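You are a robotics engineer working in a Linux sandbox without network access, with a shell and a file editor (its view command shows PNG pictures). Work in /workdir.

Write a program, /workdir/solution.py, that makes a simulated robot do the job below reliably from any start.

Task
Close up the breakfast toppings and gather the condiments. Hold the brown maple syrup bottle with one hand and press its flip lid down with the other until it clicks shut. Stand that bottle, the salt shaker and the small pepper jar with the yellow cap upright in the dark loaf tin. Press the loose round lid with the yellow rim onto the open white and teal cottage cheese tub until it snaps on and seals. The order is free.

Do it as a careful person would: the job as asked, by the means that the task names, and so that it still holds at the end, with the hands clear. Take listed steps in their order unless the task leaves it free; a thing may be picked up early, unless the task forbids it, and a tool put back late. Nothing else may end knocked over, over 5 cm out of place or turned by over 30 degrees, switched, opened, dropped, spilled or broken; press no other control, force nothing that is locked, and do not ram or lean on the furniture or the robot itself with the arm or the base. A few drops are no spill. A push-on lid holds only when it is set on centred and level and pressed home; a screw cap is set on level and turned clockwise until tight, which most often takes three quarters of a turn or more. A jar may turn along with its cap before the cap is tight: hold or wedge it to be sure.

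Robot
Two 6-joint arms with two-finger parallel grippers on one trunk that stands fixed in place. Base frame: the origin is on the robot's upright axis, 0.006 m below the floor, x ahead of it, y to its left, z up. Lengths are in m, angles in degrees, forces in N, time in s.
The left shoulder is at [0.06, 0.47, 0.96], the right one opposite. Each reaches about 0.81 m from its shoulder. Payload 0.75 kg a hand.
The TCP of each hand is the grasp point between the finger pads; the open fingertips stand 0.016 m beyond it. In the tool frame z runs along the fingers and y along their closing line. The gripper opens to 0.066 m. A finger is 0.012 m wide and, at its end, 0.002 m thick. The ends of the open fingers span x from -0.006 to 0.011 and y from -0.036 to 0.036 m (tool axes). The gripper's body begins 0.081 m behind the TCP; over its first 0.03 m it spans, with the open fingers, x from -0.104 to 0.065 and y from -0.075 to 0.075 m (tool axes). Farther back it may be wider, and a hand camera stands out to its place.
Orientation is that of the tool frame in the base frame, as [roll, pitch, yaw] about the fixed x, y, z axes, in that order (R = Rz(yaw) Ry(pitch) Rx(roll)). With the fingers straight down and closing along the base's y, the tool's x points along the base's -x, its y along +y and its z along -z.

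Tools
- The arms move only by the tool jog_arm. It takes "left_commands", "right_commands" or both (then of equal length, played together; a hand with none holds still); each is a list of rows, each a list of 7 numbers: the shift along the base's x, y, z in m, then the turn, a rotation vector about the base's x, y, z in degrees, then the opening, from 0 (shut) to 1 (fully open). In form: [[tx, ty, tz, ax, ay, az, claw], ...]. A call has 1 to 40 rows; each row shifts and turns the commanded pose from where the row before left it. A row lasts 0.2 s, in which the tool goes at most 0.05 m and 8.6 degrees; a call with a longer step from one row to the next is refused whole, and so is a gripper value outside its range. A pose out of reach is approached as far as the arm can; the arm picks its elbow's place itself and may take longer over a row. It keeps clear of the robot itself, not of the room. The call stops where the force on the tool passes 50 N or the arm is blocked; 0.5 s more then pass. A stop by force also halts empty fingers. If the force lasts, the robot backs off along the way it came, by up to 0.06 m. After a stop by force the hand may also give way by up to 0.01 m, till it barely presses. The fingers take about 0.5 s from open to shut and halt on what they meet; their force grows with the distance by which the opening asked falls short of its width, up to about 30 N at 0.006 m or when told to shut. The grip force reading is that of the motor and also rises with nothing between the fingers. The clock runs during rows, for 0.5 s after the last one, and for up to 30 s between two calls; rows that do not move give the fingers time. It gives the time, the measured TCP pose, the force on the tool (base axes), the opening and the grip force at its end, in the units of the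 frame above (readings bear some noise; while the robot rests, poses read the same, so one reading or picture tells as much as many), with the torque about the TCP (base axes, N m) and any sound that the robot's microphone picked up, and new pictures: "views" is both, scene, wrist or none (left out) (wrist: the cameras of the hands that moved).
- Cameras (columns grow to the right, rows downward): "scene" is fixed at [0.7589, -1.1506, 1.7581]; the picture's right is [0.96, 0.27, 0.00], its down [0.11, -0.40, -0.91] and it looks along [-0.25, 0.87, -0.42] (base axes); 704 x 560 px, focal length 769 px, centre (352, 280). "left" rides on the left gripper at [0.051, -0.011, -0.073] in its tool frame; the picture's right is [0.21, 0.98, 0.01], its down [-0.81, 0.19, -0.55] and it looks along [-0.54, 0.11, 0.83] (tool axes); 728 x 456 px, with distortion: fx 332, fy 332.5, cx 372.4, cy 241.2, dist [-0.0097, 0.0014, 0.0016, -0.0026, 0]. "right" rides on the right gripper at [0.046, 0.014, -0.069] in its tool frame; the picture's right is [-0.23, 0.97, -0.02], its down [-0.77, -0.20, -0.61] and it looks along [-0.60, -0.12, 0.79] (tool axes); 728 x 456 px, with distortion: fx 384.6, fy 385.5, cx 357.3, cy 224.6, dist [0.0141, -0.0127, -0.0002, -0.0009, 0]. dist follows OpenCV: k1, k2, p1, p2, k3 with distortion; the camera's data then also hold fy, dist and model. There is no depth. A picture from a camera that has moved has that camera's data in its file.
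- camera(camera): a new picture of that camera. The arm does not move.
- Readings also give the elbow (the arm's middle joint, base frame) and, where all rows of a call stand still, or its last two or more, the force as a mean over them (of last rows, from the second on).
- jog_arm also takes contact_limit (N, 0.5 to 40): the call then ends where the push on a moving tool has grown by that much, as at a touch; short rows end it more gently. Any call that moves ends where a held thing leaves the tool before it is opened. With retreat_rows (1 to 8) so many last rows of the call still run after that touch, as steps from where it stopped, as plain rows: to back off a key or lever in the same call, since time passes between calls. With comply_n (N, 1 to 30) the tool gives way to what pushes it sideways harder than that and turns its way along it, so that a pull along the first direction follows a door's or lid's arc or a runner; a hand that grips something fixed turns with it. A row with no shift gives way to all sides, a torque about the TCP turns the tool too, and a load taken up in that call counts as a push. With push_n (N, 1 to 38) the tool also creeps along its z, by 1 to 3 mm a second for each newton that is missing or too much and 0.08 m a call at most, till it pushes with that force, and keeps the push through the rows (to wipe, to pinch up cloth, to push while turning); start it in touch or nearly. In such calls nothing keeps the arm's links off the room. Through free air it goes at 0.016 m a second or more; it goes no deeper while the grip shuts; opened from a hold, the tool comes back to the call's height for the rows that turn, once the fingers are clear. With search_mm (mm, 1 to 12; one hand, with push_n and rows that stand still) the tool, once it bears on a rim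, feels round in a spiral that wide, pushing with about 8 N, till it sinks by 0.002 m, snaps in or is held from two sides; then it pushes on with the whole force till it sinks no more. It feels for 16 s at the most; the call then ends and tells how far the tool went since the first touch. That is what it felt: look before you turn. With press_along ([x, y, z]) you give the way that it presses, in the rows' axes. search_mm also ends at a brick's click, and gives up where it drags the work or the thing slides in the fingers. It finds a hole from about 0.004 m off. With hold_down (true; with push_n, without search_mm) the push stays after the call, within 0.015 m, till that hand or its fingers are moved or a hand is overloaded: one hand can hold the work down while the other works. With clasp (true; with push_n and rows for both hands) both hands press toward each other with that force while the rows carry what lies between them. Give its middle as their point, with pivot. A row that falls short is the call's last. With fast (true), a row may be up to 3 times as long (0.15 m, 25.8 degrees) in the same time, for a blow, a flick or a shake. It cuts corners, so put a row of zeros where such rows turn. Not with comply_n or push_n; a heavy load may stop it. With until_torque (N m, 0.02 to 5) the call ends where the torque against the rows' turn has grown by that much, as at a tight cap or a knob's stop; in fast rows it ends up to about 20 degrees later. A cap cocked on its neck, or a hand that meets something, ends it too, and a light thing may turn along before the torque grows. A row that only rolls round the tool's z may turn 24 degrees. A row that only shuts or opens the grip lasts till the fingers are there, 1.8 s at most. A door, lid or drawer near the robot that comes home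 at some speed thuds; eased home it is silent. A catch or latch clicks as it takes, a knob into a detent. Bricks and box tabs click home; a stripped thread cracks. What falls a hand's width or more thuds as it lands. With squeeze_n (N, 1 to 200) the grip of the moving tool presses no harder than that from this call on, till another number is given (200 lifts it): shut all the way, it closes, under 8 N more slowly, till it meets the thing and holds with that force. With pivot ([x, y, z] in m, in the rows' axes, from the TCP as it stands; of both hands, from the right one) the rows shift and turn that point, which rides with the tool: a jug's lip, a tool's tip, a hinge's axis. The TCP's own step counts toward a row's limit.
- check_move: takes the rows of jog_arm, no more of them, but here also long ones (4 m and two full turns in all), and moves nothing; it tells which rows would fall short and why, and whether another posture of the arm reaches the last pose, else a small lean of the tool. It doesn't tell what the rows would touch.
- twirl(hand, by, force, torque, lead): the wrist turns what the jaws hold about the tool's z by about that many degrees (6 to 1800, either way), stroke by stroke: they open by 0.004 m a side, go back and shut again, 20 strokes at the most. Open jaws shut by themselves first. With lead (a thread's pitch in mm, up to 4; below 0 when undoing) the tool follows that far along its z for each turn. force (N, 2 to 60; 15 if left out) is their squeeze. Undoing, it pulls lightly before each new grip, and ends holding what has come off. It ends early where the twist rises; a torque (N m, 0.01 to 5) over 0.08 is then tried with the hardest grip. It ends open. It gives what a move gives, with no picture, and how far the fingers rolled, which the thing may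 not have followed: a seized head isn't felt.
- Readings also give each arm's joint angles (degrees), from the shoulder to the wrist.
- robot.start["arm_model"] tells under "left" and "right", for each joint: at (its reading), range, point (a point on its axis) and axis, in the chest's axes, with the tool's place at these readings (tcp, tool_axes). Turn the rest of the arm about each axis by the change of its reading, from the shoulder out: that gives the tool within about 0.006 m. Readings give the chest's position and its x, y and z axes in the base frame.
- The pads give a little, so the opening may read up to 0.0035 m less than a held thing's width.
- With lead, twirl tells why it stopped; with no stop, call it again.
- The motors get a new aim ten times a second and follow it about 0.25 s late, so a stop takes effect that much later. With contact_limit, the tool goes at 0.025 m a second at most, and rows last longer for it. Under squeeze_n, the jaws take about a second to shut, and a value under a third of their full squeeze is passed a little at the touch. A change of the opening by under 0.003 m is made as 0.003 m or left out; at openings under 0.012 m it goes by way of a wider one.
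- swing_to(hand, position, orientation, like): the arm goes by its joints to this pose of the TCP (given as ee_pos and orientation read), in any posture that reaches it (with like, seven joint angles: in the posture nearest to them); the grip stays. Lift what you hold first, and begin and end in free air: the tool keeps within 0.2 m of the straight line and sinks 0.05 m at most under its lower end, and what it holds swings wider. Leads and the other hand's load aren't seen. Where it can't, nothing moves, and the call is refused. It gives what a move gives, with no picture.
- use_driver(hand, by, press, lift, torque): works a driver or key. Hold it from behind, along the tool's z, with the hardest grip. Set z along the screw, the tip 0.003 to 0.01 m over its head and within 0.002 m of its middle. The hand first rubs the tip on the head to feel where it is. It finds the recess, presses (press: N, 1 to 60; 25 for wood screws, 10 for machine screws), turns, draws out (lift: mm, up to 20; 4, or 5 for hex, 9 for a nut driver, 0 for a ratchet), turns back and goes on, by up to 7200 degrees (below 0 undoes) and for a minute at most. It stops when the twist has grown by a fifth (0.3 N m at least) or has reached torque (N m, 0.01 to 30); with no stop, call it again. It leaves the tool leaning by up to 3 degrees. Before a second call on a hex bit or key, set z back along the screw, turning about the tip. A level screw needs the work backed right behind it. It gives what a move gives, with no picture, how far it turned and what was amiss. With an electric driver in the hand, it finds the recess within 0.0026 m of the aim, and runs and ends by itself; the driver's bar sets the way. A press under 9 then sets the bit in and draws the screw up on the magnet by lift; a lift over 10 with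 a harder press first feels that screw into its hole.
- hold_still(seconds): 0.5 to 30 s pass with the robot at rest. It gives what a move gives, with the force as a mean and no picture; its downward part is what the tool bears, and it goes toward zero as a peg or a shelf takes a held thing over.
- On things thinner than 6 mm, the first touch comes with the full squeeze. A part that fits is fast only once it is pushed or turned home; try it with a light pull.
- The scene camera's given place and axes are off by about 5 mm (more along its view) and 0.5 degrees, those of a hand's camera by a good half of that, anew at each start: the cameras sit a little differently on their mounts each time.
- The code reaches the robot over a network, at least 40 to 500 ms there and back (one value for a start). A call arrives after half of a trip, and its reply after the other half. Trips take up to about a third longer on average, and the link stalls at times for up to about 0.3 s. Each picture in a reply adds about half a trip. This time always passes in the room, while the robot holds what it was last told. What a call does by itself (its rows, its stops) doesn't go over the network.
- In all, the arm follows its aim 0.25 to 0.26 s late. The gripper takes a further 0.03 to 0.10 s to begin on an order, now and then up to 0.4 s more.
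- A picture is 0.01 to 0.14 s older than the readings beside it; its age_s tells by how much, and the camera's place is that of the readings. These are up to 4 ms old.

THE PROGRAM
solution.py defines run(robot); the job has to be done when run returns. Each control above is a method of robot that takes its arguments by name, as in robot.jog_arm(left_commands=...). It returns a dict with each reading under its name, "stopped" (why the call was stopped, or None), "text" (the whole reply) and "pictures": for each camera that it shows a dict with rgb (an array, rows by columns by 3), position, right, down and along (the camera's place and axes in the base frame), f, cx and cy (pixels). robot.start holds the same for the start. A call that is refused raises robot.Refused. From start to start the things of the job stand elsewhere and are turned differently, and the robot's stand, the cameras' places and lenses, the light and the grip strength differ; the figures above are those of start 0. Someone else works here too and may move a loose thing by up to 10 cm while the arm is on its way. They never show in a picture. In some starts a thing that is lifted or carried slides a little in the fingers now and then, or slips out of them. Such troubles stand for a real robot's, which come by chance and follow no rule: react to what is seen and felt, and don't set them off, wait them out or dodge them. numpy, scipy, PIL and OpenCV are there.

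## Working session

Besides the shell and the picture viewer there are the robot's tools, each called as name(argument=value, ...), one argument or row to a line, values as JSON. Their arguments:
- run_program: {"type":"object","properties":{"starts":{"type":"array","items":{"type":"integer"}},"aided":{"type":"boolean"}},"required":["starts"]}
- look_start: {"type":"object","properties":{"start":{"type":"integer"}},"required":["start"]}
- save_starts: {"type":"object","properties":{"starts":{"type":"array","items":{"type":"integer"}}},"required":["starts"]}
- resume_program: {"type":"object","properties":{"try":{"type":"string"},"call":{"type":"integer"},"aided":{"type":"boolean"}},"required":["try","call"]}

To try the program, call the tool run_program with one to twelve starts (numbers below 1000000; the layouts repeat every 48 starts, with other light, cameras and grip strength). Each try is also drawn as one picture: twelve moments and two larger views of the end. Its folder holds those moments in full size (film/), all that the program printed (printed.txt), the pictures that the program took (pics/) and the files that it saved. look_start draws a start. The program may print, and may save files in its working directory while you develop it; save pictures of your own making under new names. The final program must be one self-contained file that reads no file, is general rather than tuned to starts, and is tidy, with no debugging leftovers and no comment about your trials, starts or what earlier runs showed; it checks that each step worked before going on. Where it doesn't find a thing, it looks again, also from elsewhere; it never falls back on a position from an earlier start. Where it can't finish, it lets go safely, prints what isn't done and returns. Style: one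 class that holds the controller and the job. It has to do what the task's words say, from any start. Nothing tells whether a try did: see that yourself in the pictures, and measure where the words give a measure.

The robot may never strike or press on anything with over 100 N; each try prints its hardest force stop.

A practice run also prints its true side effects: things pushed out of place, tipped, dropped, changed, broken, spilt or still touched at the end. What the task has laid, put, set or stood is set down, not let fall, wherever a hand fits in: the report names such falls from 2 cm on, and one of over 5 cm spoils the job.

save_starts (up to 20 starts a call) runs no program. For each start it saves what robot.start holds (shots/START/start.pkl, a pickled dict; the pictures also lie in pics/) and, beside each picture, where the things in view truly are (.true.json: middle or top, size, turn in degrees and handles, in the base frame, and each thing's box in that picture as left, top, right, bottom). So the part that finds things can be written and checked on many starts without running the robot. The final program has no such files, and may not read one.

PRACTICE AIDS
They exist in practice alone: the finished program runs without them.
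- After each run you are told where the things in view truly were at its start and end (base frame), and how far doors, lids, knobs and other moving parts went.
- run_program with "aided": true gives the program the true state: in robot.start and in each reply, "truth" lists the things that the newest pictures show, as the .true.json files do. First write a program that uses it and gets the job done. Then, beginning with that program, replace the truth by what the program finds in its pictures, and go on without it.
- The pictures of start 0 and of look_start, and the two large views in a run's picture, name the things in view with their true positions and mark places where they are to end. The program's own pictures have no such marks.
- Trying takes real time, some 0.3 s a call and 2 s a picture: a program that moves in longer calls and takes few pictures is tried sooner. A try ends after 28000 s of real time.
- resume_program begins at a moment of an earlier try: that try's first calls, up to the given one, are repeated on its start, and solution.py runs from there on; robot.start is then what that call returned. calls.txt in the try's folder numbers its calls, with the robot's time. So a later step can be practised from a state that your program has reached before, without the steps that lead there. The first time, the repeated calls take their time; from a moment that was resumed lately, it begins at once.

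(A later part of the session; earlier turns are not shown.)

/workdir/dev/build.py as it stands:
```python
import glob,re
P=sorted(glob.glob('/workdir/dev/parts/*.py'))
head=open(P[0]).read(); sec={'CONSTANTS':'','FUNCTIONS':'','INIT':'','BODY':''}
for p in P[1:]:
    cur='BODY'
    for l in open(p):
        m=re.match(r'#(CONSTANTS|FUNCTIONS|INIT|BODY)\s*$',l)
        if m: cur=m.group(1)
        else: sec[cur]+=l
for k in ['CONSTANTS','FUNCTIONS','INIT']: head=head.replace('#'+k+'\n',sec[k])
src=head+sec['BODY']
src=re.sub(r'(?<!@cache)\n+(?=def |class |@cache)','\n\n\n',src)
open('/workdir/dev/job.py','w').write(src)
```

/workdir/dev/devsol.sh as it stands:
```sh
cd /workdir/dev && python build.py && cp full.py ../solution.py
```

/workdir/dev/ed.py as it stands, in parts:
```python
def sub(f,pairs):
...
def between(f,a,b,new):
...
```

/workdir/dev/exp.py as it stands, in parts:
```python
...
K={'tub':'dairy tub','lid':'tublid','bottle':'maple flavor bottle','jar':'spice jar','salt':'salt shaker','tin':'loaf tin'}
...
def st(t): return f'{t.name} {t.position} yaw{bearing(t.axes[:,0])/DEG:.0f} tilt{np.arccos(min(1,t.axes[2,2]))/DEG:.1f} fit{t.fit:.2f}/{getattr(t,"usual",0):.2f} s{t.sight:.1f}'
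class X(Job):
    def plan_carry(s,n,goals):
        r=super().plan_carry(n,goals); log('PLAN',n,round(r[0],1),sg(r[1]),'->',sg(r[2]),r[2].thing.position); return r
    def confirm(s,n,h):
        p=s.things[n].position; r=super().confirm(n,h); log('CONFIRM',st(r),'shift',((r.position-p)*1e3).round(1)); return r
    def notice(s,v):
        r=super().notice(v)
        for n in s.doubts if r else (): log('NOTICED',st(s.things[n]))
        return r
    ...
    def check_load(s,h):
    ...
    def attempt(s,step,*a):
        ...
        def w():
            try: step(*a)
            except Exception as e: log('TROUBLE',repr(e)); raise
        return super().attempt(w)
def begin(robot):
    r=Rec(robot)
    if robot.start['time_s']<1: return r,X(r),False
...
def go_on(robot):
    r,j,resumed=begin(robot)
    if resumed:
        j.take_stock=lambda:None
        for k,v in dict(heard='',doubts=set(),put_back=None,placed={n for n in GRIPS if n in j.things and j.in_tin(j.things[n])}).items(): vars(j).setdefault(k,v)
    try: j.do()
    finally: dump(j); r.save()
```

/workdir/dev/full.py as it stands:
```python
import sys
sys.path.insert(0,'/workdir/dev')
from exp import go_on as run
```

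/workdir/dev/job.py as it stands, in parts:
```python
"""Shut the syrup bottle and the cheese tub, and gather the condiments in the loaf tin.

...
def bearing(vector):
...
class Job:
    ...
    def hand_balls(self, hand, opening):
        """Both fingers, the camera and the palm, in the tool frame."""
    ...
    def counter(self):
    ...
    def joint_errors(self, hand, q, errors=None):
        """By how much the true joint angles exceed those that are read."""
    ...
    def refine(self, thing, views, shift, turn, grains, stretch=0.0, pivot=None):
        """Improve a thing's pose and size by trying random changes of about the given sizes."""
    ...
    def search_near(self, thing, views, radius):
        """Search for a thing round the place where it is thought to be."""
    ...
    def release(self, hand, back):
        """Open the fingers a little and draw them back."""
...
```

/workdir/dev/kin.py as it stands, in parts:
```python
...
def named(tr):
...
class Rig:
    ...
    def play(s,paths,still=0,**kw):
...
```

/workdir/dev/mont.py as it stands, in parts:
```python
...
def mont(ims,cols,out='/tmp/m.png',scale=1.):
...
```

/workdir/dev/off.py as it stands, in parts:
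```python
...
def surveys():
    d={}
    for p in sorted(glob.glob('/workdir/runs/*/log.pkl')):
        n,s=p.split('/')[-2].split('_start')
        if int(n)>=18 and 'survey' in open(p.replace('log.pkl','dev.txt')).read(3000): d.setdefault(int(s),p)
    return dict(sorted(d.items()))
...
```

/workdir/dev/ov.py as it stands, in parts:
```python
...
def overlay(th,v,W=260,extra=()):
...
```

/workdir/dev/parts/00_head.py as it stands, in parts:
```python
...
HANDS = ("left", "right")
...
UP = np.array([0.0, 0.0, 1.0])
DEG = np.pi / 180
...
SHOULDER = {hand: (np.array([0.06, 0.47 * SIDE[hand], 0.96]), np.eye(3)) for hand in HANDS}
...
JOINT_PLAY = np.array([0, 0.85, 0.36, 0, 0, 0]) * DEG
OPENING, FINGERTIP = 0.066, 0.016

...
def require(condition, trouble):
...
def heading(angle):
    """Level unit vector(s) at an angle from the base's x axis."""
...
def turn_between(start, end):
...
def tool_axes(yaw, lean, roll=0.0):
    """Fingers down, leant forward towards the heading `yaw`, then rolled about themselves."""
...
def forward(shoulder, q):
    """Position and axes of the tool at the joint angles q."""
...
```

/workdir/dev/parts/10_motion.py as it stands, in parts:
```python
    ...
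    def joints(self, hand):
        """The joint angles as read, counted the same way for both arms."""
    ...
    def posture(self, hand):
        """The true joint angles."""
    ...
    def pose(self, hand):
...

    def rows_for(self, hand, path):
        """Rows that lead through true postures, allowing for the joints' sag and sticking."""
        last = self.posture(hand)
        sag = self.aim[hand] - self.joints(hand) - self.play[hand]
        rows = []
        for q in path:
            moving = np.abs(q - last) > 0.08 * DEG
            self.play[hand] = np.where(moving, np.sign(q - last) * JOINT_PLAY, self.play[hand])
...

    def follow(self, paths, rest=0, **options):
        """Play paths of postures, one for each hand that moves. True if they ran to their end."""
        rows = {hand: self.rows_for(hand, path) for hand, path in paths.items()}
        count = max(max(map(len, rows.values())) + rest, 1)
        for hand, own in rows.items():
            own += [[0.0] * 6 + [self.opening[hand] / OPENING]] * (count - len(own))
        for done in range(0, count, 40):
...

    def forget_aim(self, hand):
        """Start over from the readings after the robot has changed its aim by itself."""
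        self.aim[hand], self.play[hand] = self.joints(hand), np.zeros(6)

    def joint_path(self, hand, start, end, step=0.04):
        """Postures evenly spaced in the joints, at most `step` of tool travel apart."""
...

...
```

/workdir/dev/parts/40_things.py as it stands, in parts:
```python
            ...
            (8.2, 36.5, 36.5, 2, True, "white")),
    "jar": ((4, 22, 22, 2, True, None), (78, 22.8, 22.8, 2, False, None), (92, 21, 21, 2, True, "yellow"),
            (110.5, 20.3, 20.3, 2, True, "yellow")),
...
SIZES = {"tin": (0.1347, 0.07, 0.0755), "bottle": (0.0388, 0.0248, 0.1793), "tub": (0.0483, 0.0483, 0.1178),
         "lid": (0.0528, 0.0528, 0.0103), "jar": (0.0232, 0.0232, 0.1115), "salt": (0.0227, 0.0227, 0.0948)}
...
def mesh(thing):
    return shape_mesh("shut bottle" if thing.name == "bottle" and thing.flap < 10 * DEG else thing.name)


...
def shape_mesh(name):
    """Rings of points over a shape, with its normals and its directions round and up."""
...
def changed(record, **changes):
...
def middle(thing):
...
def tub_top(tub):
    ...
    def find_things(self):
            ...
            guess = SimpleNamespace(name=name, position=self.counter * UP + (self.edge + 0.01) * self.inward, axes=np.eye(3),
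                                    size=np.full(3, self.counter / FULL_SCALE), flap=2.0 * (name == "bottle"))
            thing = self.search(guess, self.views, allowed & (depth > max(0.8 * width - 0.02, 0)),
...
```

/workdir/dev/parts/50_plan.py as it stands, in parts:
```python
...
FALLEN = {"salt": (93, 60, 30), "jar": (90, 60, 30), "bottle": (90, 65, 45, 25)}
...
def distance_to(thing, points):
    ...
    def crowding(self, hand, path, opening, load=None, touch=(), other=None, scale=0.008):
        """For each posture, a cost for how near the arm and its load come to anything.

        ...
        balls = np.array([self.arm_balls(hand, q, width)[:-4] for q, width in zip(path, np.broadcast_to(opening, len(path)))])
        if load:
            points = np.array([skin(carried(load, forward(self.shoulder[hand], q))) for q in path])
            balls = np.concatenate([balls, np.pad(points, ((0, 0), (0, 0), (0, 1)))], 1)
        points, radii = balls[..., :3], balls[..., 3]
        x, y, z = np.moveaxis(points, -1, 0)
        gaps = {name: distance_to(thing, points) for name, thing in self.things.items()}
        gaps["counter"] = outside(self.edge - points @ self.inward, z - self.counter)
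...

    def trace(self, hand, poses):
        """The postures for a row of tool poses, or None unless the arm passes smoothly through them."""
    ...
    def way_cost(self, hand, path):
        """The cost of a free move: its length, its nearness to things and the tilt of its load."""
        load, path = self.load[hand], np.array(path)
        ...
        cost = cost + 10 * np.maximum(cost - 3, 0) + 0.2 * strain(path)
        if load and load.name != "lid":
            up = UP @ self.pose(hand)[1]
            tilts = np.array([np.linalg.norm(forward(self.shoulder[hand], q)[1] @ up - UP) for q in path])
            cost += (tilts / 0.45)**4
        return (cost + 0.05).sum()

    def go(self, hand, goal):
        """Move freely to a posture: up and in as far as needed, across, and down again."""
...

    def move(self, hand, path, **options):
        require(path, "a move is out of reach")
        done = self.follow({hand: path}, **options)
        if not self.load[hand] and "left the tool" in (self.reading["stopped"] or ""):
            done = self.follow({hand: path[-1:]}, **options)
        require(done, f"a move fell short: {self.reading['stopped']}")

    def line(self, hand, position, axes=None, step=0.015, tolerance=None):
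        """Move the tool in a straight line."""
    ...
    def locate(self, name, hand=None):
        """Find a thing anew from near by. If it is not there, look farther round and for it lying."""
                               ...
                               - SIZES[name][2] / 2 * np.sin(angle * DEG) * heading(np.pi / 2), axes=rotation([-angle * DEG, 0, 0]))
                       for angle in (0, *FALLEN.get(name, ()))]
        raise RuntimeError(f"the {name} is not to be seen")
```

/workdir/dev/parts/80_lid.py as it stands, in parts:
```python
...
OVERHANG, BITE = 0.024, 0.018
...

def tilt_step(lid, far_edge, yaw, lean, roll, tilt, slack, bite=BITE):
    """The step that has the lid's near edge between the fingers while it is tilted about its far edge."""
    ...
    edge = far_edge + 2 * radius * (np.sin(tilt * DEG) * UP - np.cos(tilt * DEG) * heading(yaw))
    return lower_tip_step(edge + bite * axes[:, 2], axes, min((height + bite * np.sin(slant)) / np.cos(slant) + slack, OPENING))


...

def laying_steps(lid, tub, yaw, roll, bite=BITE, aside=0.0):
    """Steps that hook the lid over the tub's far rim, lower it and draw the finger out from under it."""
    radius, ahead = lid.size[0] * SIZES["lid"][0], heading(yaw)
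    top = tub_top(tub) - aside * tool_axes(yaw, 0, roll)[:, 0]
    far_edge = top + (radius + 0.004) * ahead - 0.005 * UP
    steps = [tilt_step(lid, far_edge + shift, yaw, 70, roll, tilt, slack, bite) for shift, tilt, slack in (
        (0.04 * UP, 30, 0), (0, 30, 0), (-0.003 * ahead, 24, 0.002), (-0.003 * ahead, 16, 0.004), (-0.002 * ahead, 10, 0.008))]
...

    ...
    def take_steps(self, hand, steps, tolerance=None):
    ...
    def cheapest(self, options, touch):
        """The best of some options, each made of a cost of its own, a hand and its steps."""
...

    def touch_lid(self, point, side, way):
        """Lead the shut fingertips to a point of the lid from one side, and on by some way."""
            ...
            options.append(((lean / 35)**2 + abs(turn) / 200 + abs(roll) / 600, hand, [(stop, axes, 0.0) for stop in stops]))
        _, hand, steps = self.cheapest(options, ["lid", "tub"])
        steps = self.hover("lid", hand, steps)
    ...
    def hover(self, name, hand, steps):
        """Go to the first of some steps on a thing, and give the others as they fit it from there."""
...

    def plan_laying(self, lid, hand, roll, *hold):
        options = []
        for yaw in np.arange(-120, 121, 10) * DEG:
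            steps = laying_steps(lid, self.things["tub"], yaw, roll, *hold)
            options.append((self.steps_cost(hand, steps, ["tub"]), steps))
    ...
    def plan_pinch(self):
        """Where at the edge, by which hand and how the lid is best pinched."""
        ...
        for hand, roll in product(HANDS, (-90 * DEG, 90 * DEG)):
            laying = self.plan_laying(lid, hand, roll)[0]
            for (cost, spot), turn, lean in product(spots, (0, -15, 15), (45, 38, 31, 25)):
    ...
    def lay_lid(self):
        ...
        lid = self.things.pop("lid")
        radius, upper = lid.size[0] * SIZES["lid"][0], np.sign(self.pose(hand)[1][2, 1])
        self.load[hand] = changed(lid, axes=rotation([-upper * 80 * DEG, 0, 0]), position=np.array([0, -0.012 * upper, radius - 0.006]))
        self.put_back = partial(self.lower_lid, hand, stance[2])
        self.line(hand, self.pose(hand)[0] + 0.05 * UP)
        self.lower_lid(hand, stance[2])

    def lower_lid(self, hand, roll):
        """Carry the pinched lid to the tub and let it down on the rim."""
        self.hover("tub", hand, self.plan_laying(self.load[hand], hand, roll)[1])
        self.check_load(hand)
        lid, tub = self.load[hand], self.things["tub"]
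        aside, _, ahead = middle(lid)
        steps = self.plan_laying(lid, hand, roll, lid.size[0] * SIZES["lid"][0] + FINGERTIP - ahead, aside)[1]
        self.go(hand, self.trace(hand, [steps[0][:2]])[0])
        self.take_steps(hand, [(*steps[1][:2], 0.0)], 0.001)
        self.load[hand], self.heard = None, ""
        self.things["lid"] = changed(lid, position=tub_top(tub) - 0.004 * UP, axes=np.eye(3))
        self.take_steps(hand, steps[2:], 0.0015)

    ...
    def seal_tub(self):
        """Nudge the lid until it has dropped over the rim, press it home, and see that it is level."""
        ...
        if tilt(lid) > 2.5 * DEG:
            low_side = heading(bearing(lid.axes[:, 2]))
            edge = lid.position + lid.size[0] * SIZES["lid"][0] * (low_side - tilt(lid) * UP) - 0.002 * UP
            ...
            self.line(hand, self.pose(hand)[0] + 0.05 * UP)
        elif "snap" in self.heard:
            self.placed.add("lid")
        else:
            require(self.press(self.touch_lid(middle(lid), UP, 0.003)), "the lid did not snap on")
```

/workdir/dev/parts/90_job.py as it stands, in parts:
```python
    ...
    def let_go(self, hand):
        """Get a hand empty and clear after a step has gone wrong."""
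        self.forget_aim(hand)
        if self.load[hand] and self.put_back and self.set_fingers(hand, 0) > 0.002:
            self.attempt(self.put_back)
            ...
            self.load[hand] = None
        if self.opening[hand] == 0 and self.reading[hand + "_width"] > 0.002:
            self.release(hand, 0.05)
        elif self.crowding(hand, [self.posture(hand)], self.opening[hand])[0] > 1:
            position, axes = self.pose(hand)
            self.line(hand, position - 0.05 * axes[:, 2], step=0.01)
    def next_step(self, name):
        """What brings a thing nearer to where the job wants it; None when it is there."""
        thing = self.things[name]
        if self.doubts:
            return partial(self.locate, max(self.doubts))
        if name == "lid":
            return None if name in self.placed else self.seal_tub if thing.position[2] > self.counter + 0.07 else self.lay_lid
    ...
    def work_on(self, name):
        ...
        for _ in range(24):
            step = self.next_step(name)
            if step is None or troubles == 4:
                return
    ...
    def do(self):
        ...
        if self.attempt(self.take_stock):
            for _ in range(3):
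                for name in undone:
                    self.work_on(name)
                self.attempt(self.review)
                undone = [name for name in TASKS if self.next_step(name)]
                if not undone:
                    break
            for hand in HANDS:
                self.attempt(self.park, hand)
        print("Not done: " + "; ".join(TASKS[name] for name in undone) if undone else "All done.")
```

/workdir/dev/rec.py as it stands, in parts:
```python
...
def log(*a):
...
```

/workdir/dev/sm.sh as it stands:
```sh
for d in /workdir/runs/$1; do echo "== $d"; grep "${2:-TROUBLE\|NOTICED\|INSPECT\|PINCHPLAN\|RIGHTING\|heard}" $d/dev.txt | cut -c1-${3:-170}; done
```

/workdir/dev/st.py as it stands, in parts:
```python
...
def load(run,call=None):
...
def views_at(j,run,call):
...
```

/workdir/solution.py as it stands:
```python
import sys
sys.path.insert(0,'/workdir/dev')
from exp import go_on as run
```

```bash
cd /workdir/dev && export OMP_NUM_THREADS=1 OPENBLAS_NUM_THREADS=1; grep -A9 -m1 'STEP seal_tub' -B1 ../runs/037_start2/dev.txt | cut -c1-100;  grep -m1 'STEP seal_tub' -B1 ../runs/037_start4/dev.txt; grep -m1 'out of reach' -A4 ../runs/037_start4/dev.txt | cut -c1-100
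```

```text
STATE at call 188 cpu 63
STEP seal_tub []
  #189 469.3 inspect_lid/look_at/go l12 [0.5398, 0.3706, 1.1218] F[-19.4, 5.0, -13.2] w0.0659 0.0  
  #190 470.2 inspect_lid/look_at/take_pictures l1 [0.5398, 0.3706, 1.1218] F[-20.2, 6.2, -12.6] w0.0
  #191 474.4 inspect_lid/look_at/go l16 [0.5684, 0.3153, 1.116] F[-20.9, 12.5, -11.4] w0.0659 0.0  
  #192 475.3 inspect_lid/look_at/take_pictures l1 [0.5684, 0.3153, 1.116] F[-19.5, 12.6, -10.8] w0.0
  #193 479.4 inspect_lid/look_at/go l16 [0.5899, 0.4122, 1.1078] F[-23.4, -0.8, -10.7] w0.0659 0.0  
  #194 480.4 inspect_lid/look_at/take_pictures l1 [0.5899, 0.4122, 1.1078] F[-22.4, -1.4, -10.7] w0.
TROUBLE RuntimeError('the lid is not on the tub')
STEP let_go ['right']
STEP let_go ['left']
STATE at call 159 cpu 61
STEP seal_tub []
TROUBLE RuntimeError('the lid is out of reach')
STEP let_go ['right']
STEP let_go ['left']
STATE at call 165 cpu 62
STEP locate ['lid']
```

```bash
cd /workdir/dev && export OMP_NUM_THREADS=1 OPENBLAS_NUM_THREADS=1; python - <<'E'
from st import *
j=load('037_start2',188); V=[v for c in (190,192,194) for v in views_at(j,'037_start2',c)]; lid=j.things['lid']; print(st(lid),j.robot.truth['tublid'])
a=j.search_near(lid,V,0.03); print(st(a)); a2=j.search_near(lid,V,0.05); print(st(a2))
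H=[v for v in V if v.camera in HANDS]
b=j.refine(a2,H,[0.003]*3,(0.08,0.08,0),np.geomspace(0.004,0.0007,16)); print(st(b))
mont([overlay(b,v,300) for v in V],4)
j=load('037_start4',165); lid=j.things['lid']; print(st(lid),bearing(lid.axes[:,2])/DEG)
E
```

```text
lid [0.6008 0.3428 1.0209] yaw0 tilt0.0 fit0.43/0.78 s0.9 {'name': 'lid', 'centre': [0.575, 0.33, 1.033], 'size': [0.104, 0.104, 0.01], 'yaw': -35.0, 'tilt': 8, 'foot_top_z': [1.019, 1.047]}
lid [0.5955 0.3495 1.0209] yaw0 tilt0.0 fit0.26/0.78 s3.0
lid [0.5955 0.3495 1.0209] yaw0 tilt0.0 fit0.26/0.78 s3.0
lid [0.6046 0.3447 0.9972] yaw-3 tilt26.0 fit0.36/0.78 s3.0
lid [ 0.6142 -0.1094  1.0298] yaw-0 tilt4.5 fit0.78/0.80 s3.0 23.397944986856718
```

View /tmp/m.png

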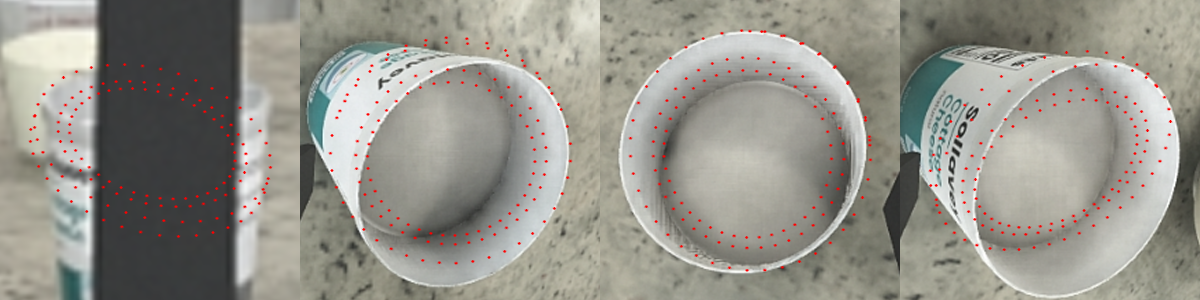

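```bash
cd /workdir/dev && export OMP_NUM_THREADS=1 OPENBLAS_NUM_THREADS=1; cat > pv.py <<'E'
from st import *
run=sys.argv[1]; j=load(run); a,b=int(sys.argv[2]),int(sys.argv[3]); ims=[]
for c in range(a,b+1):
    for v in views_at(j,run,c):
        if len(sys.argv)<7 or v.camera[0] in sys.argv[6]: im=v.rgb.copy(); cv2.putText(im,f'{c}{v.camera[0]}',(5,40),0,1.4,(255,0,0),3); ims.append(im)
mont(ims,int(sys.argv[4]),scale=float(sys.argv[5]))
E
python pv.py 037_start2 190 208 4 0.42; grep -n 'heard' ../runs/037_start2/dev.txt | cut -c1-150; grep '#18[2-8] ' ../runs/037_start2/dev.txt | cut -c1-150
```

```text
162:  #102 275.5 shut_bottle/press/push r18 [0.3452, -0.0187, 1.112] F[10.1, 10.4, 35.6] w0.0 26.1  ['heard: click']
  #182 457.3 take_steps/line/settle l3 [0.5544, 0.3187, 1.0511] F[-1.5, 1.6, -9.6] w0.0378 0.0  
  #183 459.4 lower_lid/take_steps/line l7 [0.5563, 0.3206, 1.0548] F[-14.1, 8.2, -5.2] w0.0479 0.0  
  #184 460.7 take_steps/line/settle l3 [0.5571, 0.3211, 1.0519] F[-16.6, 7.6, -4.5] w0.0479 0.0  
  #185 462.0 take_steps/line/settle l3 [0.5577, 0.3206, 1.0516] F[-15.2, 9.1, -5.4] w0.0479 0.0  
  #186 463.3 take_steps/line/settle l3 [0.5584, 0.319, 1.053] F[-11.8, 7.4, -2.2] w0.0479 0.1  
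  #187 464.8 lower_lid/take_steps/line l4 [0.5495, 0.3142, 1.0514] F[-15.6, 9.9, -8.4] w0.0518 0.0  
  #188 466.1 take_steps/line/settle l3 [0.5478, 0.3141, 1.0532] F[-15.1, 10.4, -6.6] w0.0518 0.1  
```

View /tmp/m.png

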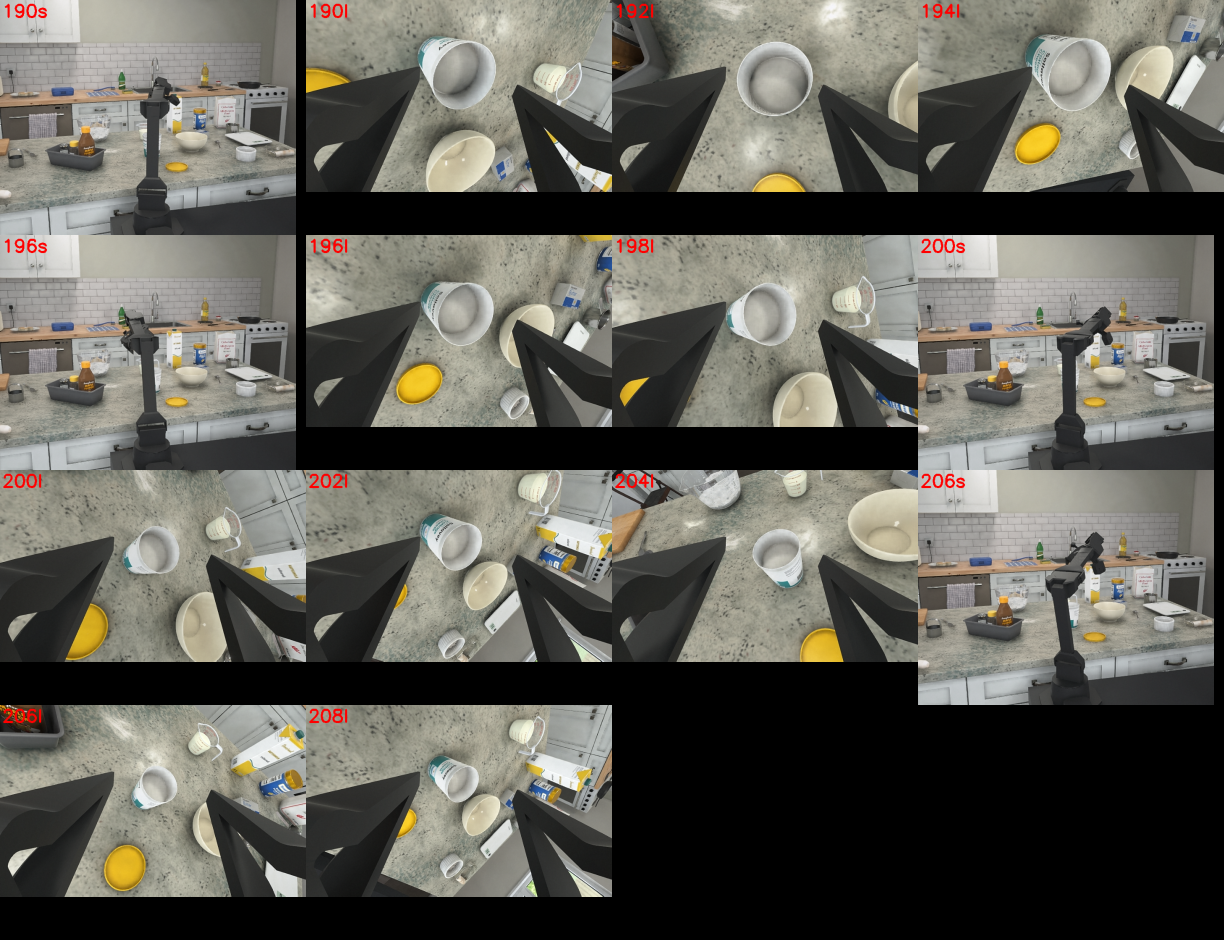

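```bash
cd /workdir/dev && export OMP_NUM_THREADS=1 OPENBLAS_NUM_THREADS=1; python - <<'E'
from ed import *
# motion: rows_to + relax
between('10_motion.py','    def rows_for','    def follow','''    def rows_for(self, hand, path, sag):
        """Rows that lead through true postures, allowing for the joints' sag and sticking."""
        last = self.posture(hand)
        sag = self.aim[hand] - self.joints(hand) - self.play[hand] if sag is None else sag
        rows = []
        for q in path:
            moving = np.abs(q - last) > 0.08 * DEG
            self.play[hand] = np.where(moving, np.sign(q - last) * JOINT_PLAY, self.play[hand])
            last = np.where(moving, q, last)
            aim = q - self.joint_errors(hand, q) + sag + self.play[hand]
            here, here_axes = forward(SHOULDER[hand], self.aim[hand])
            there, there_axes = forward(SHOULDER[hand], aim)
            step = np.r_[there - here, turn_between(here_axes, there_axes) / DEG]
            parts = 1 + int(max(np.linalg.norm(step[:3]) / 0.049, np.linalg.norm(step[3:]) / 8.4))
            rows += [[*map(float, step / parts), float(self.opening[hand] / OPENING)]] * parts
            self.aim[hand] = aim
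        return rows

''')
sub('10_motion.py',[("def follow(self, paths, rest=0, **options):","def follow(self, paths, rest=0, sag=None, **options):"),("self.rows_for(hand, path) for","self.rows_for(hand, path, sag) for"),
("[self.opening[hand] / OPENING]] * (count","[float(self.opening[hand] / OPENING)]] * (count"),
("""                    self.forget_aim(hand)
""","""                    self.aim[hand], self.play[hand] = self.joints(hand), np.zeros(6)
""")])
between('10_motion.py','    def forget_aim','    def joint_path','''    def relax(self, hand):
        """Take back whatever push the arm exerts."""
        self.play[hand] = np.zeros(6)
        self.follow({hand: [self.posture(hand)]}, sag=JOINT_SAG)

''')
sub('00_head.py',[("OPENING, FINGERTIP =","JOINT_SAG = np.array([0, -0.9, -0.3, 0, 0, 0]) * DEG\nOPENING, FINGERTIP =")])
sub('50_plan.py',[("""        done = self.follow({hand: path}, **options)
        if not self.load[hand] and "left the tool" in (self.reading["stopped"] or ""):
            done = self.follow({hand: path[-1:]}, **options)
        require(done, f"a move fell short: {self.reading['stopped']}")
""","""        for _ in range(3):
            if self.follow({hand: path}, **options):
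                return
            reason = self.reading["stopped"] or "out of reach"
            require(not self.load[hand] and "left the tool" in reason, f"a move fell short: {reason}")
            gaps = np.abs(np.array(path) - self.posture(hand)).max(1)
            if gaps[-1] < 2 * DEG:
                return
            path = path[gaps.argmin():]
"""),
("""    def move(self, hand, path, **options):
""","""    def move(self, hand, path, **options):
        \"\"\"Follow a path to its end. A thing that leaves the fingers stops it only if it is a load.\"\"\"
"""),
("""        if load and load.name != "lid":
            up = UP @ self.pose(hand)[1]
            tilts = np.array([np.linalg.norm(forward(self.shoulder[hand], q)[1] @ up - UP) for q in path])
            cost += (tilts / 0.45)**4
""","""        if load:
            positions, frames = map(np.array, zip(*(forward(self.shoulder[hand], q) for q in path)))
            cost += np.interp(positions @ self.inward - self.edge, (-0.03, 0.05), (0.4, 0))
            if load.name != "lid":
                cost += (np.linalg.norm(frames @ self.pose(hand)[1][2] - UP, axis=1) / 0.45)**4
"""),
('''"""The cost of a free move: its length, its nearness to things and the tilt of its load."""''','''"""The cost of a free move: its length, its nearness to things, a load that tilts or leaves the counter."""'''),
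("""                       for angle in (0, *FALLEN.get(name, ()))]
""","""                       for angle in (0, *FALLEN.get(name, ()))]
            if name == "lid":
                guesses = [changed(guesses[0], upturned=upturned) for upturned in (False, True)]
""")])
sub('40_things.py',[("""    return shape_mesh("shut bottle" if thing.name == "bottle" and thing.flap < 10 * DEG else thing.name)
""","""    shut = thing.name == "bottle" and thing.flap < 10 * DEG
    return shape_mesh("shut " * int(shut) + "upturned " * thing.upturned + thing.name)
"""),
("""    "jar": ((4, 22""","""    "upturned lid": ((1, 52, 52, 2, True, "yellow"), (10, 52.2, 52.2, 2, True, None), (9.9, 50, 50, 2, False, None),
                     (2, 48, 48, 2, False, "yellow")),
    "jar": ((4, 22"""),
("""flap=2.0 * (name == "bottle"))""","""flap=2.0 * (name == "bottle"), upturned=False)""")])
between('80_lid.py','    def touch_lid','        _, hand, steps = self.cheapest(options, ["lid", "tub"])','''    def touch_lid(self, spots, way):
        """Lead the shut fingertips to the lid and on by some way. A spot is a cost, a point and a side."""
        lid, options = self.things["lid"], []
        for (cost, point, side), hand, lean, turn, roll in product(spots, HANDS, range(0, 61, 10), (-30, 0, 30), (-90, 0, 90)):
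            axes = tool_axes(bearing(point - SHOULDER[hand][0]) + turn * DEG, lean * DEG, roll * DEG)
            contact, balls = point + 0.04 * side - FINGERTIP * axes[:, 2], self.hand_balls(hand, 0)
            for _ in range(4):
                contact = contact - (distance_to(lid, contact + balls[:, :3] @ axes.T) - balls[:, 3]).min() * side
            stops = contact + np.array([0.012 * side + 0.04 * UP, 0.012 * side, -way * side])
            cost += (lean / 35)**2 + abs(turn) / 200 + abs(roll) / 600 + (axes[:2, 2] @ side[:2] / 0.35)**4
            options.append((cost, hand, [(stop, axes, 0.0) for stop in stops]))
''')
between('80_lid.py','            low_side = heading','        elif "snap"','''            radius, low_side = lid.size[0] * SIZES["lid"][0], bearing(lid.axes[:, 2])
            spots = []
            for swing in np.arange(-75, 76, 25) * DEG:
                side = heading(low_side + swing)
                spots.append((2 * swing**2, lid.position + radius * side - (radius * side @ lid.axes[:, 2] + 0.002) * UP, side))
            hand = self.touch_lid(spots, np.clip((lid.position - tub.position) @ heading(low_side), 0.003, 0.008) + 0.002)
            position = self.pose(hand)[0]
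            position += 0.012 * heading(bearing(position - lid.position))
            self.line(hand, position)
            self.line(hand, position + 0.04 * UP)
''')
sub('80_lid.py',[("self.touch_lid(middle(lid), UP, 0.003)","self.touch_lid([(0, middle(lid), UP)], 0.003)"),
("def tilt_step(lid, far_edge, yaw, lean, roll, tilt, slack, bite=BITE):","def tilt_step(lid, far_edge, yaw, lean, roll, tilt, slack):"),
("edge + bite * axes[:, 2], axes, min((height + bite * np.sin(slant))","edge + BITE * axes[:, 2], axes, min((height + BITE * np.sin(slant))"),
("def laying_steps(lid, tub, yaw, roll, bite=BITE, aside=0.0):","def laying_steps(lid, tub, yaw, roll):"),
("""    radius, ahead = lid.size[0] * SIZES["lid"][0], heading(yaw)
    top = tub_top(tub) - aside * tool_axes(yaw, 0, roll)[:, 0]
""","""    radius, ahead, top = lid.size[0] * SIZES["lid"][0], heading(yaw), tub_top(tub)
"""),("tilt, slack, bite) for","tilt, slack) for"),("hand, roll, *hold):","hand, roll):"),("yaw, roll, *hold)","yaw, roll)"),
("laying = self.plan_laying(lid, hand, roll)[0]","laying = self.plan_laying(lid, hand, -roll if lid.upturned else roll)[0]"),
("""        self.put_back = partial(self.lower_lid, hand, stance[2])
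        self.line(hand, self.pose(hand)[0] + 0.05 * UP)
        self.lower_lid(hand, stance[2])
""","""        self.put_back = partial(self.lower_lid, hand, -stance[2] if lid.upturned else stance[2])
        self.line(hand, self.pose(hand)[0] + 0.03 * UP)
        self.put_back()
"""),
("""        self.hover("tub", hand, self.plan_laying(self.load[hand], hand, roll)[1])
        self.check_load(hand)
        lid, tub = self.load[hand], self.things["tub"]
        aside, _, ahead = middle(lid)
        steps = self.plan_laying(lid, hand, roll, lid.size[0] * SIZES["lid"][0] + FINGERTIP - ahead, aside)[1]
        self.go(hand, self.trace(hand, [steps[0][:2]])[0])
        self.take_steps(hand, [(*steps[1][:2], 0.0)], 0.001)
""","""        lid = self.load[hand]
        steps = self.hover("tub", hand, self.plan_laying(lid, hand, roll)[1])
        self.take_steps(hand, [(*steps[0][:2], 0.0)], 0.0015)
"""),
("""position=tub_top(tub) - 0.004 * UP, axes=np.eye(3))
        self.take_steps(hand, steps[2:], 0.0015)""","""position=tub_top(self.things["tub"]) - 0.004 * UP, axes=np.eye(3), upturned=False)
        self.take_steps(hand, steps[1:], 0.002)"""),
("""        radius, upper = lid.size[0] * SIZES["lid"][0], np.sign(self.pose(hand)[1][2, 1])
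""","""        radius, upper = lid.size[0] * SIZES["lid"][0], np.sign(self.pose(hand)[1][2, 1]) * (-1 if lid.upturned else 1)
"""),
])
sub('90_job.py',[("        self.forget_aim(hand)\n","        self.relax(hand)\n"),
("""        if self.opening[hand] == 0 and self.reading[hand + "_width"] > 0.002:
            self.release(hand, 0.05)
        elif self.crowding(hand, [self.posture(hand)], self.opening[hand])[0] > 1:
""","""        near = self.crowding(hand, [self.posture(hand)], self.opening[hand])[0] > 1
        if (near or self.opening[hand] == 0) and self.reading[hand + "_width"] > 0.002:
            self.release(hand, 0.05)
        elif near:
"""),
("""        if self.doubts:
            return partial(self.locate, max(self.doubts))
""",""),
("step = self.next_step(name)\n","step = partial(self.locate, max(self.doubts)) if self.doubts else self.next_step(name)\n"),
("if self.next_step(name)]","if name in self.doubts or self.next_step(name)]")])
s=open('exp.py').read()
s=s.replace("except Exception as e: log('TROUBLE',repr(e)); raise","except Exception as e:\n                log('TROUBLE',repr(e)); N.append(1)\n                if len(N)>4: raise Quit\n                raise").replace("class X(Job):","N=[]\nclass Quit(BaseException): pass\nclass X(Job):").replace("    try: j.do()\n","    try: j.do()\n    except Quit: print('gave up (dev)')\n")
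open('exp.py','w').write(s)
s=open('rec.py').read()
s+="    for t in [*j.things.values(),*j.load.values()]:\n        if t: vars(t).setdefault('upturned',False)\n"
open('rec.py','w').write(s)
E
sh devsol.sh; python - <<'E'
from st import *
j=load('037_start2',194); j.views=[]; V=[[v for c in cs for v in views_at(j,'037_start2',c)] for cs in ((196,198),(200,202,204),(206,208,210))]
j.look_at=lambda *a:V.pop(0); sn=j.search_near
def f(*a): r=sn(*a); print('  ',st(r),r.upturned); return r
j.search_near=f; j.locate('lid'); j.plan_pinch()
j=load('037_start4',165); j.inspect_lid=lambda:j.things['lid']
def hv(n,h,steps): print(h,[s[0] for s in steps],steps[0][1][:,2]); raise SystemExit
j.hover=hv; ch=j.cheapest
def c(*a): r=ch(*a); print(r[0]); return r
j.cheapest=c; j.seal_tub()
E
echo /workdir/runs/037_start2/s194.pkl > resume.txt
```

```text
   lid [0.5948 0.3483 1.0209] yaw0 tilt0.0 fit0.28/0.78 s2.0 False
   lid [0.5872 0.3439 1.0209] yaw0 tilt0.0 fit0.24/0.78 s5.0 False
   lid [0.421  0.2693 0.9082] yaw0 tilt0.0 fit0.73/0.78 s2.6 True
   salt [0.6258 0.8686 0.9082] yaw54 tilt0.0 fit0.18/0.52 s2.0 False
   bottle [0.5352 0.6671 0.9132] yaw58 tilt0.0 fit0.37/0.62 s2.0 False
LOCATED lid [0.421  0.2693 0.9082] yaw0 tilt0.0 fit0.73/0.78 s2.6 shift [-179.8  -73.5 -112.6]
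PINCHPLAN 2.4 left [0.2988 0.2601 0.9082] [ 4.3 45.  90. ]
5.890518362245573
right [array([ 0.6516, -0.176 ,  1.0771]), array([ 0.6516, -0.176 ,  1.0371]), array([ 0.6411, -0.1627,  1.0371])] [ 0.6723  0.3672 -0.6428]
```

resume_program(
  try="037_start2",
  call=194,
  aided=true,
)

```text
start 2: the program ran to its end; ended at 727 s after 99 calls; force stops 0; side effects: none; picture: runs/038_start2/film.png
truly, at the start (base frame, m): maple flavor bottle middle [0.302, 0.664, 0.997], turned -77.0 degrees; maple flavor bottle flip lid middle [0.338, 0.673, 1.099], turned to 134.7 degrees (shut 0.0, open 150.0); spice jar middle [0.385, 0.449, 0.961], turned 141.0 degrees; salt shaker middle [0.392, 0.724, 0.954], turned 101.0 degrees; dairy tub middle [0.598, 0.345, 0.966], turned -144.0 degrees; lid middle [0.385, 0.449, 1.009], turned 141.0 degrees; pastry blender middle [0.502, -0.299, 0.923], turned -86.0 degrees; lid middle [0.427, 0.214, 0.913], turned -58.0 degrees; kitchen scale tare button middle [0.663, -0.339, 0.929], slid to -0.0 (shut 0.0, open 0.002)
truly, at the end (base frame, m): maple flavor bottle middle [0.532, 0.669, 1.001], turned -65.0 degrees; maple flavor bottle flip lid middle [0.531, 0.669, 1.094], turned to -0.0 degrees (shut 0.0, open 150.0); spice jar middle [0.568, 0.725, 0.966], turned 133.0 degrees; salt shaker middle [0.611, 0.775, 0.958], turned -145.0 degrees; dairy tub middle [0.598, 0.345, 0.966], turned -144.0 degrees; lid middle [0.598, 0.345, 1.023], turned 43.0 degrees; pastry blender middle [0.502, -0.299, 0.923], turned -86.0 degrees; lid middle [0.568, 0.725, 1.013], turned 133.0 degrees
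truly, parts that move: maple flavor bottle flip lid turns from 0 (shut) to 150 (open) degrees: 134.7 at the start, -0 to 135.5 on the way, -0 at the end; kitchen scale tare button slides from 0 (shut) to 2 (open) mm: -0 at the start, -0 to -0 on the way, -0 at the end; island middle drawer slides from 0 (shut) to 426 (open) mm: 0 at the start, 0 to 0 on the way, 0 at the end; island right drawer slides from 0 (shut) to 426 (open) mm: 0 at the start, 0 to 0 on the way, 0 at the end
All done.
```

```bash
cd /workdir/dev; sh sm.sh 038_start2 'TROUBLE\|NOTICED\|INSPECT\|PINCHPLAN\|heard\|LOCATED' 200; grep 'TRUE tublid\|TRUE dairy' ../runs/038_start2/dev.txt | cut -c12-90 | awk 'NR%2==0' | tail -32; echo /workdir/runs/037_start4/s165.pkl > resume.txt
```

```text
== /workdir/runs/038_start2
LOCATED lid [0.4209 0.2694 0.9082] yaw0 tilt0.0 fit0.73/0.78 s2.6 shift [-180.   -73.4 -112.6]
PINCHPLAN 2.4 left [0.2988 0.2602 0.9082] [ 4.3 45.  90. ]
LOCATED lid [0.2979 0.2606 0.9082] yaw0 tilt0.0 fit0.81/0.78 s2.8 shift [-0.9  0.4  0. ]
PINCHPLAN 0.2 left [0.2979 0.2606 0.9082] [ 4.3 45.  90. ]
INSPECT lid [0.601  0.3422 1.0225] yaw0 tilt3.8 fit0.79/0.78 s3.0 tub [0.601  0.3423 0.9082] yaw0 tilt0.0 fit0.62/0.62 s8.0 rel [  0.   -0.1 114.2]
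INSPECT lid [0.601  0.3435 1.02  ] yaw-0 tilt0.1 fit0.80/0.78 s3.0 tub [0.601  0.3423 0.9082] yaw0 tilt0.0 fit0.62/0.62 s8.0 rel [ -0.    1.2 111.7]
  #274 662.7 seal_tub/press/push l18 [0.5928, 0.3486, 1.0445] F[18.1, -4.2, 21.9] w0.0 26.3  ['heard: snap']
INSPECT lid [0.6008 0.3431 1.0187] yaw-0 tilt0.1 fit0.82/0.78 s3.0 tub [0.601  0.3423 0.9082] yaw0 tilt0.0 fit0.62/0.62 s8.0 rel [ -0.2   0.8 110.5]
tublid [0.296, 0.262, 0.913] by [-2.  0.  0.] tilt 180 yaw -98.0 
tublid [0.299, 0.262, 0.92] by [1. 0. 7.] tilt 173 yaw -98.0 
tublid [0.31, 0.264, 0.936] by [6. 2. 8.] tilt 153 yaw -97.0 
tublid [0.319, 0.264, 0.947] by [3. 1. 3.] tilt 137 yaw -95.0 
tublid [0.605, 0.33, 1.199] by [286.  67. 222.] tilt 23 yaw 40.0 
tublid [0.61, 0.331, 1.051] by [  3.   0. -51.] tilt 24 yaw 41.0 
tublid [0.603, 0.334, 1.041] by [ -5.   6. -11.] tilt 27 yaw 40.0 
tublid [0.602, 0.339, 1.035] by [ 0.  1. -2.] tilt 17 yaw 39.0 
tublid [0.598, 0.345, 1.029] by [-4.  8. -1.] tilt 7 yaw 43.0 
tublid [0.598, 0.344, 1.027] by [-1.  0. -3.] tilt 4 yaw 43.0 
tublid [0.598, 0.345, 1.023] by [ 0.  0. -2.] tilt 0 yaw 43.0 
```

```bash
cd /workdir/dev && export OMP_NUM_THREADS=1 OPENBLAS_NUM_THREADS=1; python - <<'E'
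from st import *
import json
from off import surveys
S=surveys()
for s in range(48):
    T={}
    for p in glob.glob(f'/workdir/shots/{s}/pics/*.true.json'):
        a=json.load(open(p)); T.update(named(a if isinstance(a,list) else a['things']))
    e=''
    if s in S:
        for r in pickle.load(open(S[s],'rb'))[:22]: T.update(named(r.get('truth') or []))
        _,_,inw,edge=pickle.load(open(S[s].replace('log.pkl','map.pkl'),'rb')); e='gap %.0f ang %.1f'%((edge/inw[0]-.18)*1e3,bearing(inw)/DEG)
    z=[t['foot_top_z'][0] for k,t in T.items() if k in K.values() and 'foot_top_z' in t]
    if z and min(z)<0.856:
        f=lambda k:(np.round(T[k]['centre'][:2],2),round(max(np.linalg.norm((T[k]['centre']-SHOULDER[h][0])[:2]) for h in HANDS),2)) if k in T else ('?',)
        print(s,'step %.0f'%((.833-min(z))*1e3),e,'lid',*f('tublid'),'tub',*f('dairy tub'),'tin',*f('loaf tin'))
E
```

```text
Traceback (most recent call last):
  File "<stdin>", line 12, in <module>
FileNotFoundError: [Errno 2] No such file or directory: '/workdir/runs/037_start1/map.pkl'
```

```bash
cd /workdir/dev && export OMP_NUM_THREADS=1 OPENBLAS_NUM_THREADS=1; sed -i 's/if int(n)>=18 and/if 18<=int(n)<=21 and/' off.py; python - <<'E'
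from st import *
import json
from off import surveys
S=surveys()
for s in range(48):
    T={}
    for p in glob.glob(f'/workdir/shots/{s}/pics/*.true.json'):
        a=json.load(open(p)); T.update(named(a if isinstance(a,list) else a['things']))
    e=''
    if s in S:
        for r in pickle.load(open(S[s],'rb'))[:22]: T.update(named(r.get('truth') or []))
        _,_,inw,edge=pickle.load(open(S[s].replace('log.pkl','map.pkl'),'rb')); e='gap %.0f ang %.1f'%((edge/inw[0]-.18)*1e3,bearing(inw)/DEG)
    z=[t['foot_top_z'][0] for k,t in T.items() if k in K.values() and 'foot_top_z' in t]
    if z and min(z)<0.856:
        f=lambda k:(np.round(T[k]['centre'][:2],2),round(max(np.linalg.norm((T[k]['centre']-SHOULDER[h][0])[:2]) for h in HANDS),2)) if k in T else ('?',)
        print(s,'step %.0f'%((.833-min(z))*1e3),e,'lid',*f('tublid'),'tub',*f('dairy tub'),'tin',*f('loaf tin'))
E
```

```text
5 step 1  lid [ 0.32 -0.16] 0.68 tub [ 0.51 -0.12] 0.74 tin [0.57 0.18] 0.82
12 step 28 gap 54 ang 0.5 lid [ 0.36 -0.24] 0.77 tub [ 0.46 -0.2 ] 0.78 tin [ 0.5 -0. ] 0.65
13 step 41 gap 32 ang 0.6 lid [ 0.3  -0.14] 0.65 tub [ 0.42 -0.17] 0.73 tin [0.49 0.17] 0.77
14 step 39  lid [ 0.34 -0.1 ] 0.64 tub [ 0.49 -0.11] 0.72 tin [0.57 0.1 ] 0.76
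16 step 35  lid [ 0.42 -0.23] 0.79 tub [ 0.58 -0.19] 0.84 tin [0.52 0.07] 0.71
18 step 4  lid [ 0.37 -0.18] 0.72 tub [ 0.55 -0.16] 0.8 tin [0.6  0.18] 0.84
19 step -2  lid [ 0.37 -0.15] 0.69 tub [ 0.46 -0.25] 0.83 tin [0.6  0.16] 0.83
20 step 5  lid [ 0.37 -0.22] 0.76 tub [ 0.49 -0.18] 0.78 tin [0.63 0.07] 0.79
22 step 30 gap 25 ang -0.1 lid [ 0.31 -0.14] 0.66 tub [ 0.42 -0.04] 0.63 tin [0.55 0.27] 0.89
23 step 35  lid [ 0.36 -0.31] 0.83 tub [ 0.5  -0.24] 0.83 tin [0.61 0.08] 0.78
25 step 4  lid [ 0.37 -0.22] 0.75 tub [ 0.5  -0.18] 0.78 tin [0.52 0.01] 0.66
26 step 47  lid [ 0.31 -0.12] 0.64 tub [ 0.42 -0.12] 0.69 tin [0.58 0.09] 0.77
27 step 33  lid [ 0.3  -0.26] 0.77 tub [ 0.45 -0.14] 0.72 tin [0.53 0.16] 0.79
31 step 10  lid ? tub [ 0.51 -0.01] 0.66 tin [0.55 0.22] 0.85
32 step 44  lid [ 0.33 -0.24] 0.76 tub [ 0.44 -0.19] 0.76 tin [0.6  0.09] 0.78
35 step 18  lid [ 0.42 -0.22] 0.77 tub [ 0.53 -0.17] 0.8 tin [0.57 0.02] 0.7
37 step 32 gap 53 ang 2.7 lid [ 0.32 -0.21] 0.73 tub [ 0.56 -0.17] 0.81 tin [0.48 0.17] 0.77
38 step 7  lid [ 0.36 -0.24] 0.78 tub [ 0.5  -0.11] 0.73 tin [0.57 0.2 ] 0.84
40 step 34  lid [ 0.36 -0.42] 0.94 tub [ 0.57 -0.32] 0.94 tin [ 0.54 -0.04] 0.69
43 step 25  lid [ 0.38 -0.24] 0.78 tub [ 0.51 -0.2 ] 0.8 tin [0.54 0.08] 0.73
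44 step 10  lid [ 0.37 -0.21] 0.75 tub [ 0.48 -0.13] 0.73 tin [0.62 0.14] 0.82
45 step 29  lid [ 0.37 -0.21] 0.75 tub [ 0.51 -0.16] 0.77 tin [0.58 0.12] 0.79
46 step 14 gap 69 ang -1.3 lid [ 0.29 -0.18] 0.69 tub [ 0.39 -0.27] 0.81 tin [0.51 0.05] 0.69
```

```bash
cd /workdir/dev && sed -i "s/if len(N)>4: raise Quit/if len(N)>3 or 'no room' in str(e): raise Quit/" exp.py && sh devsol.sh
```

```text
(no output)
```

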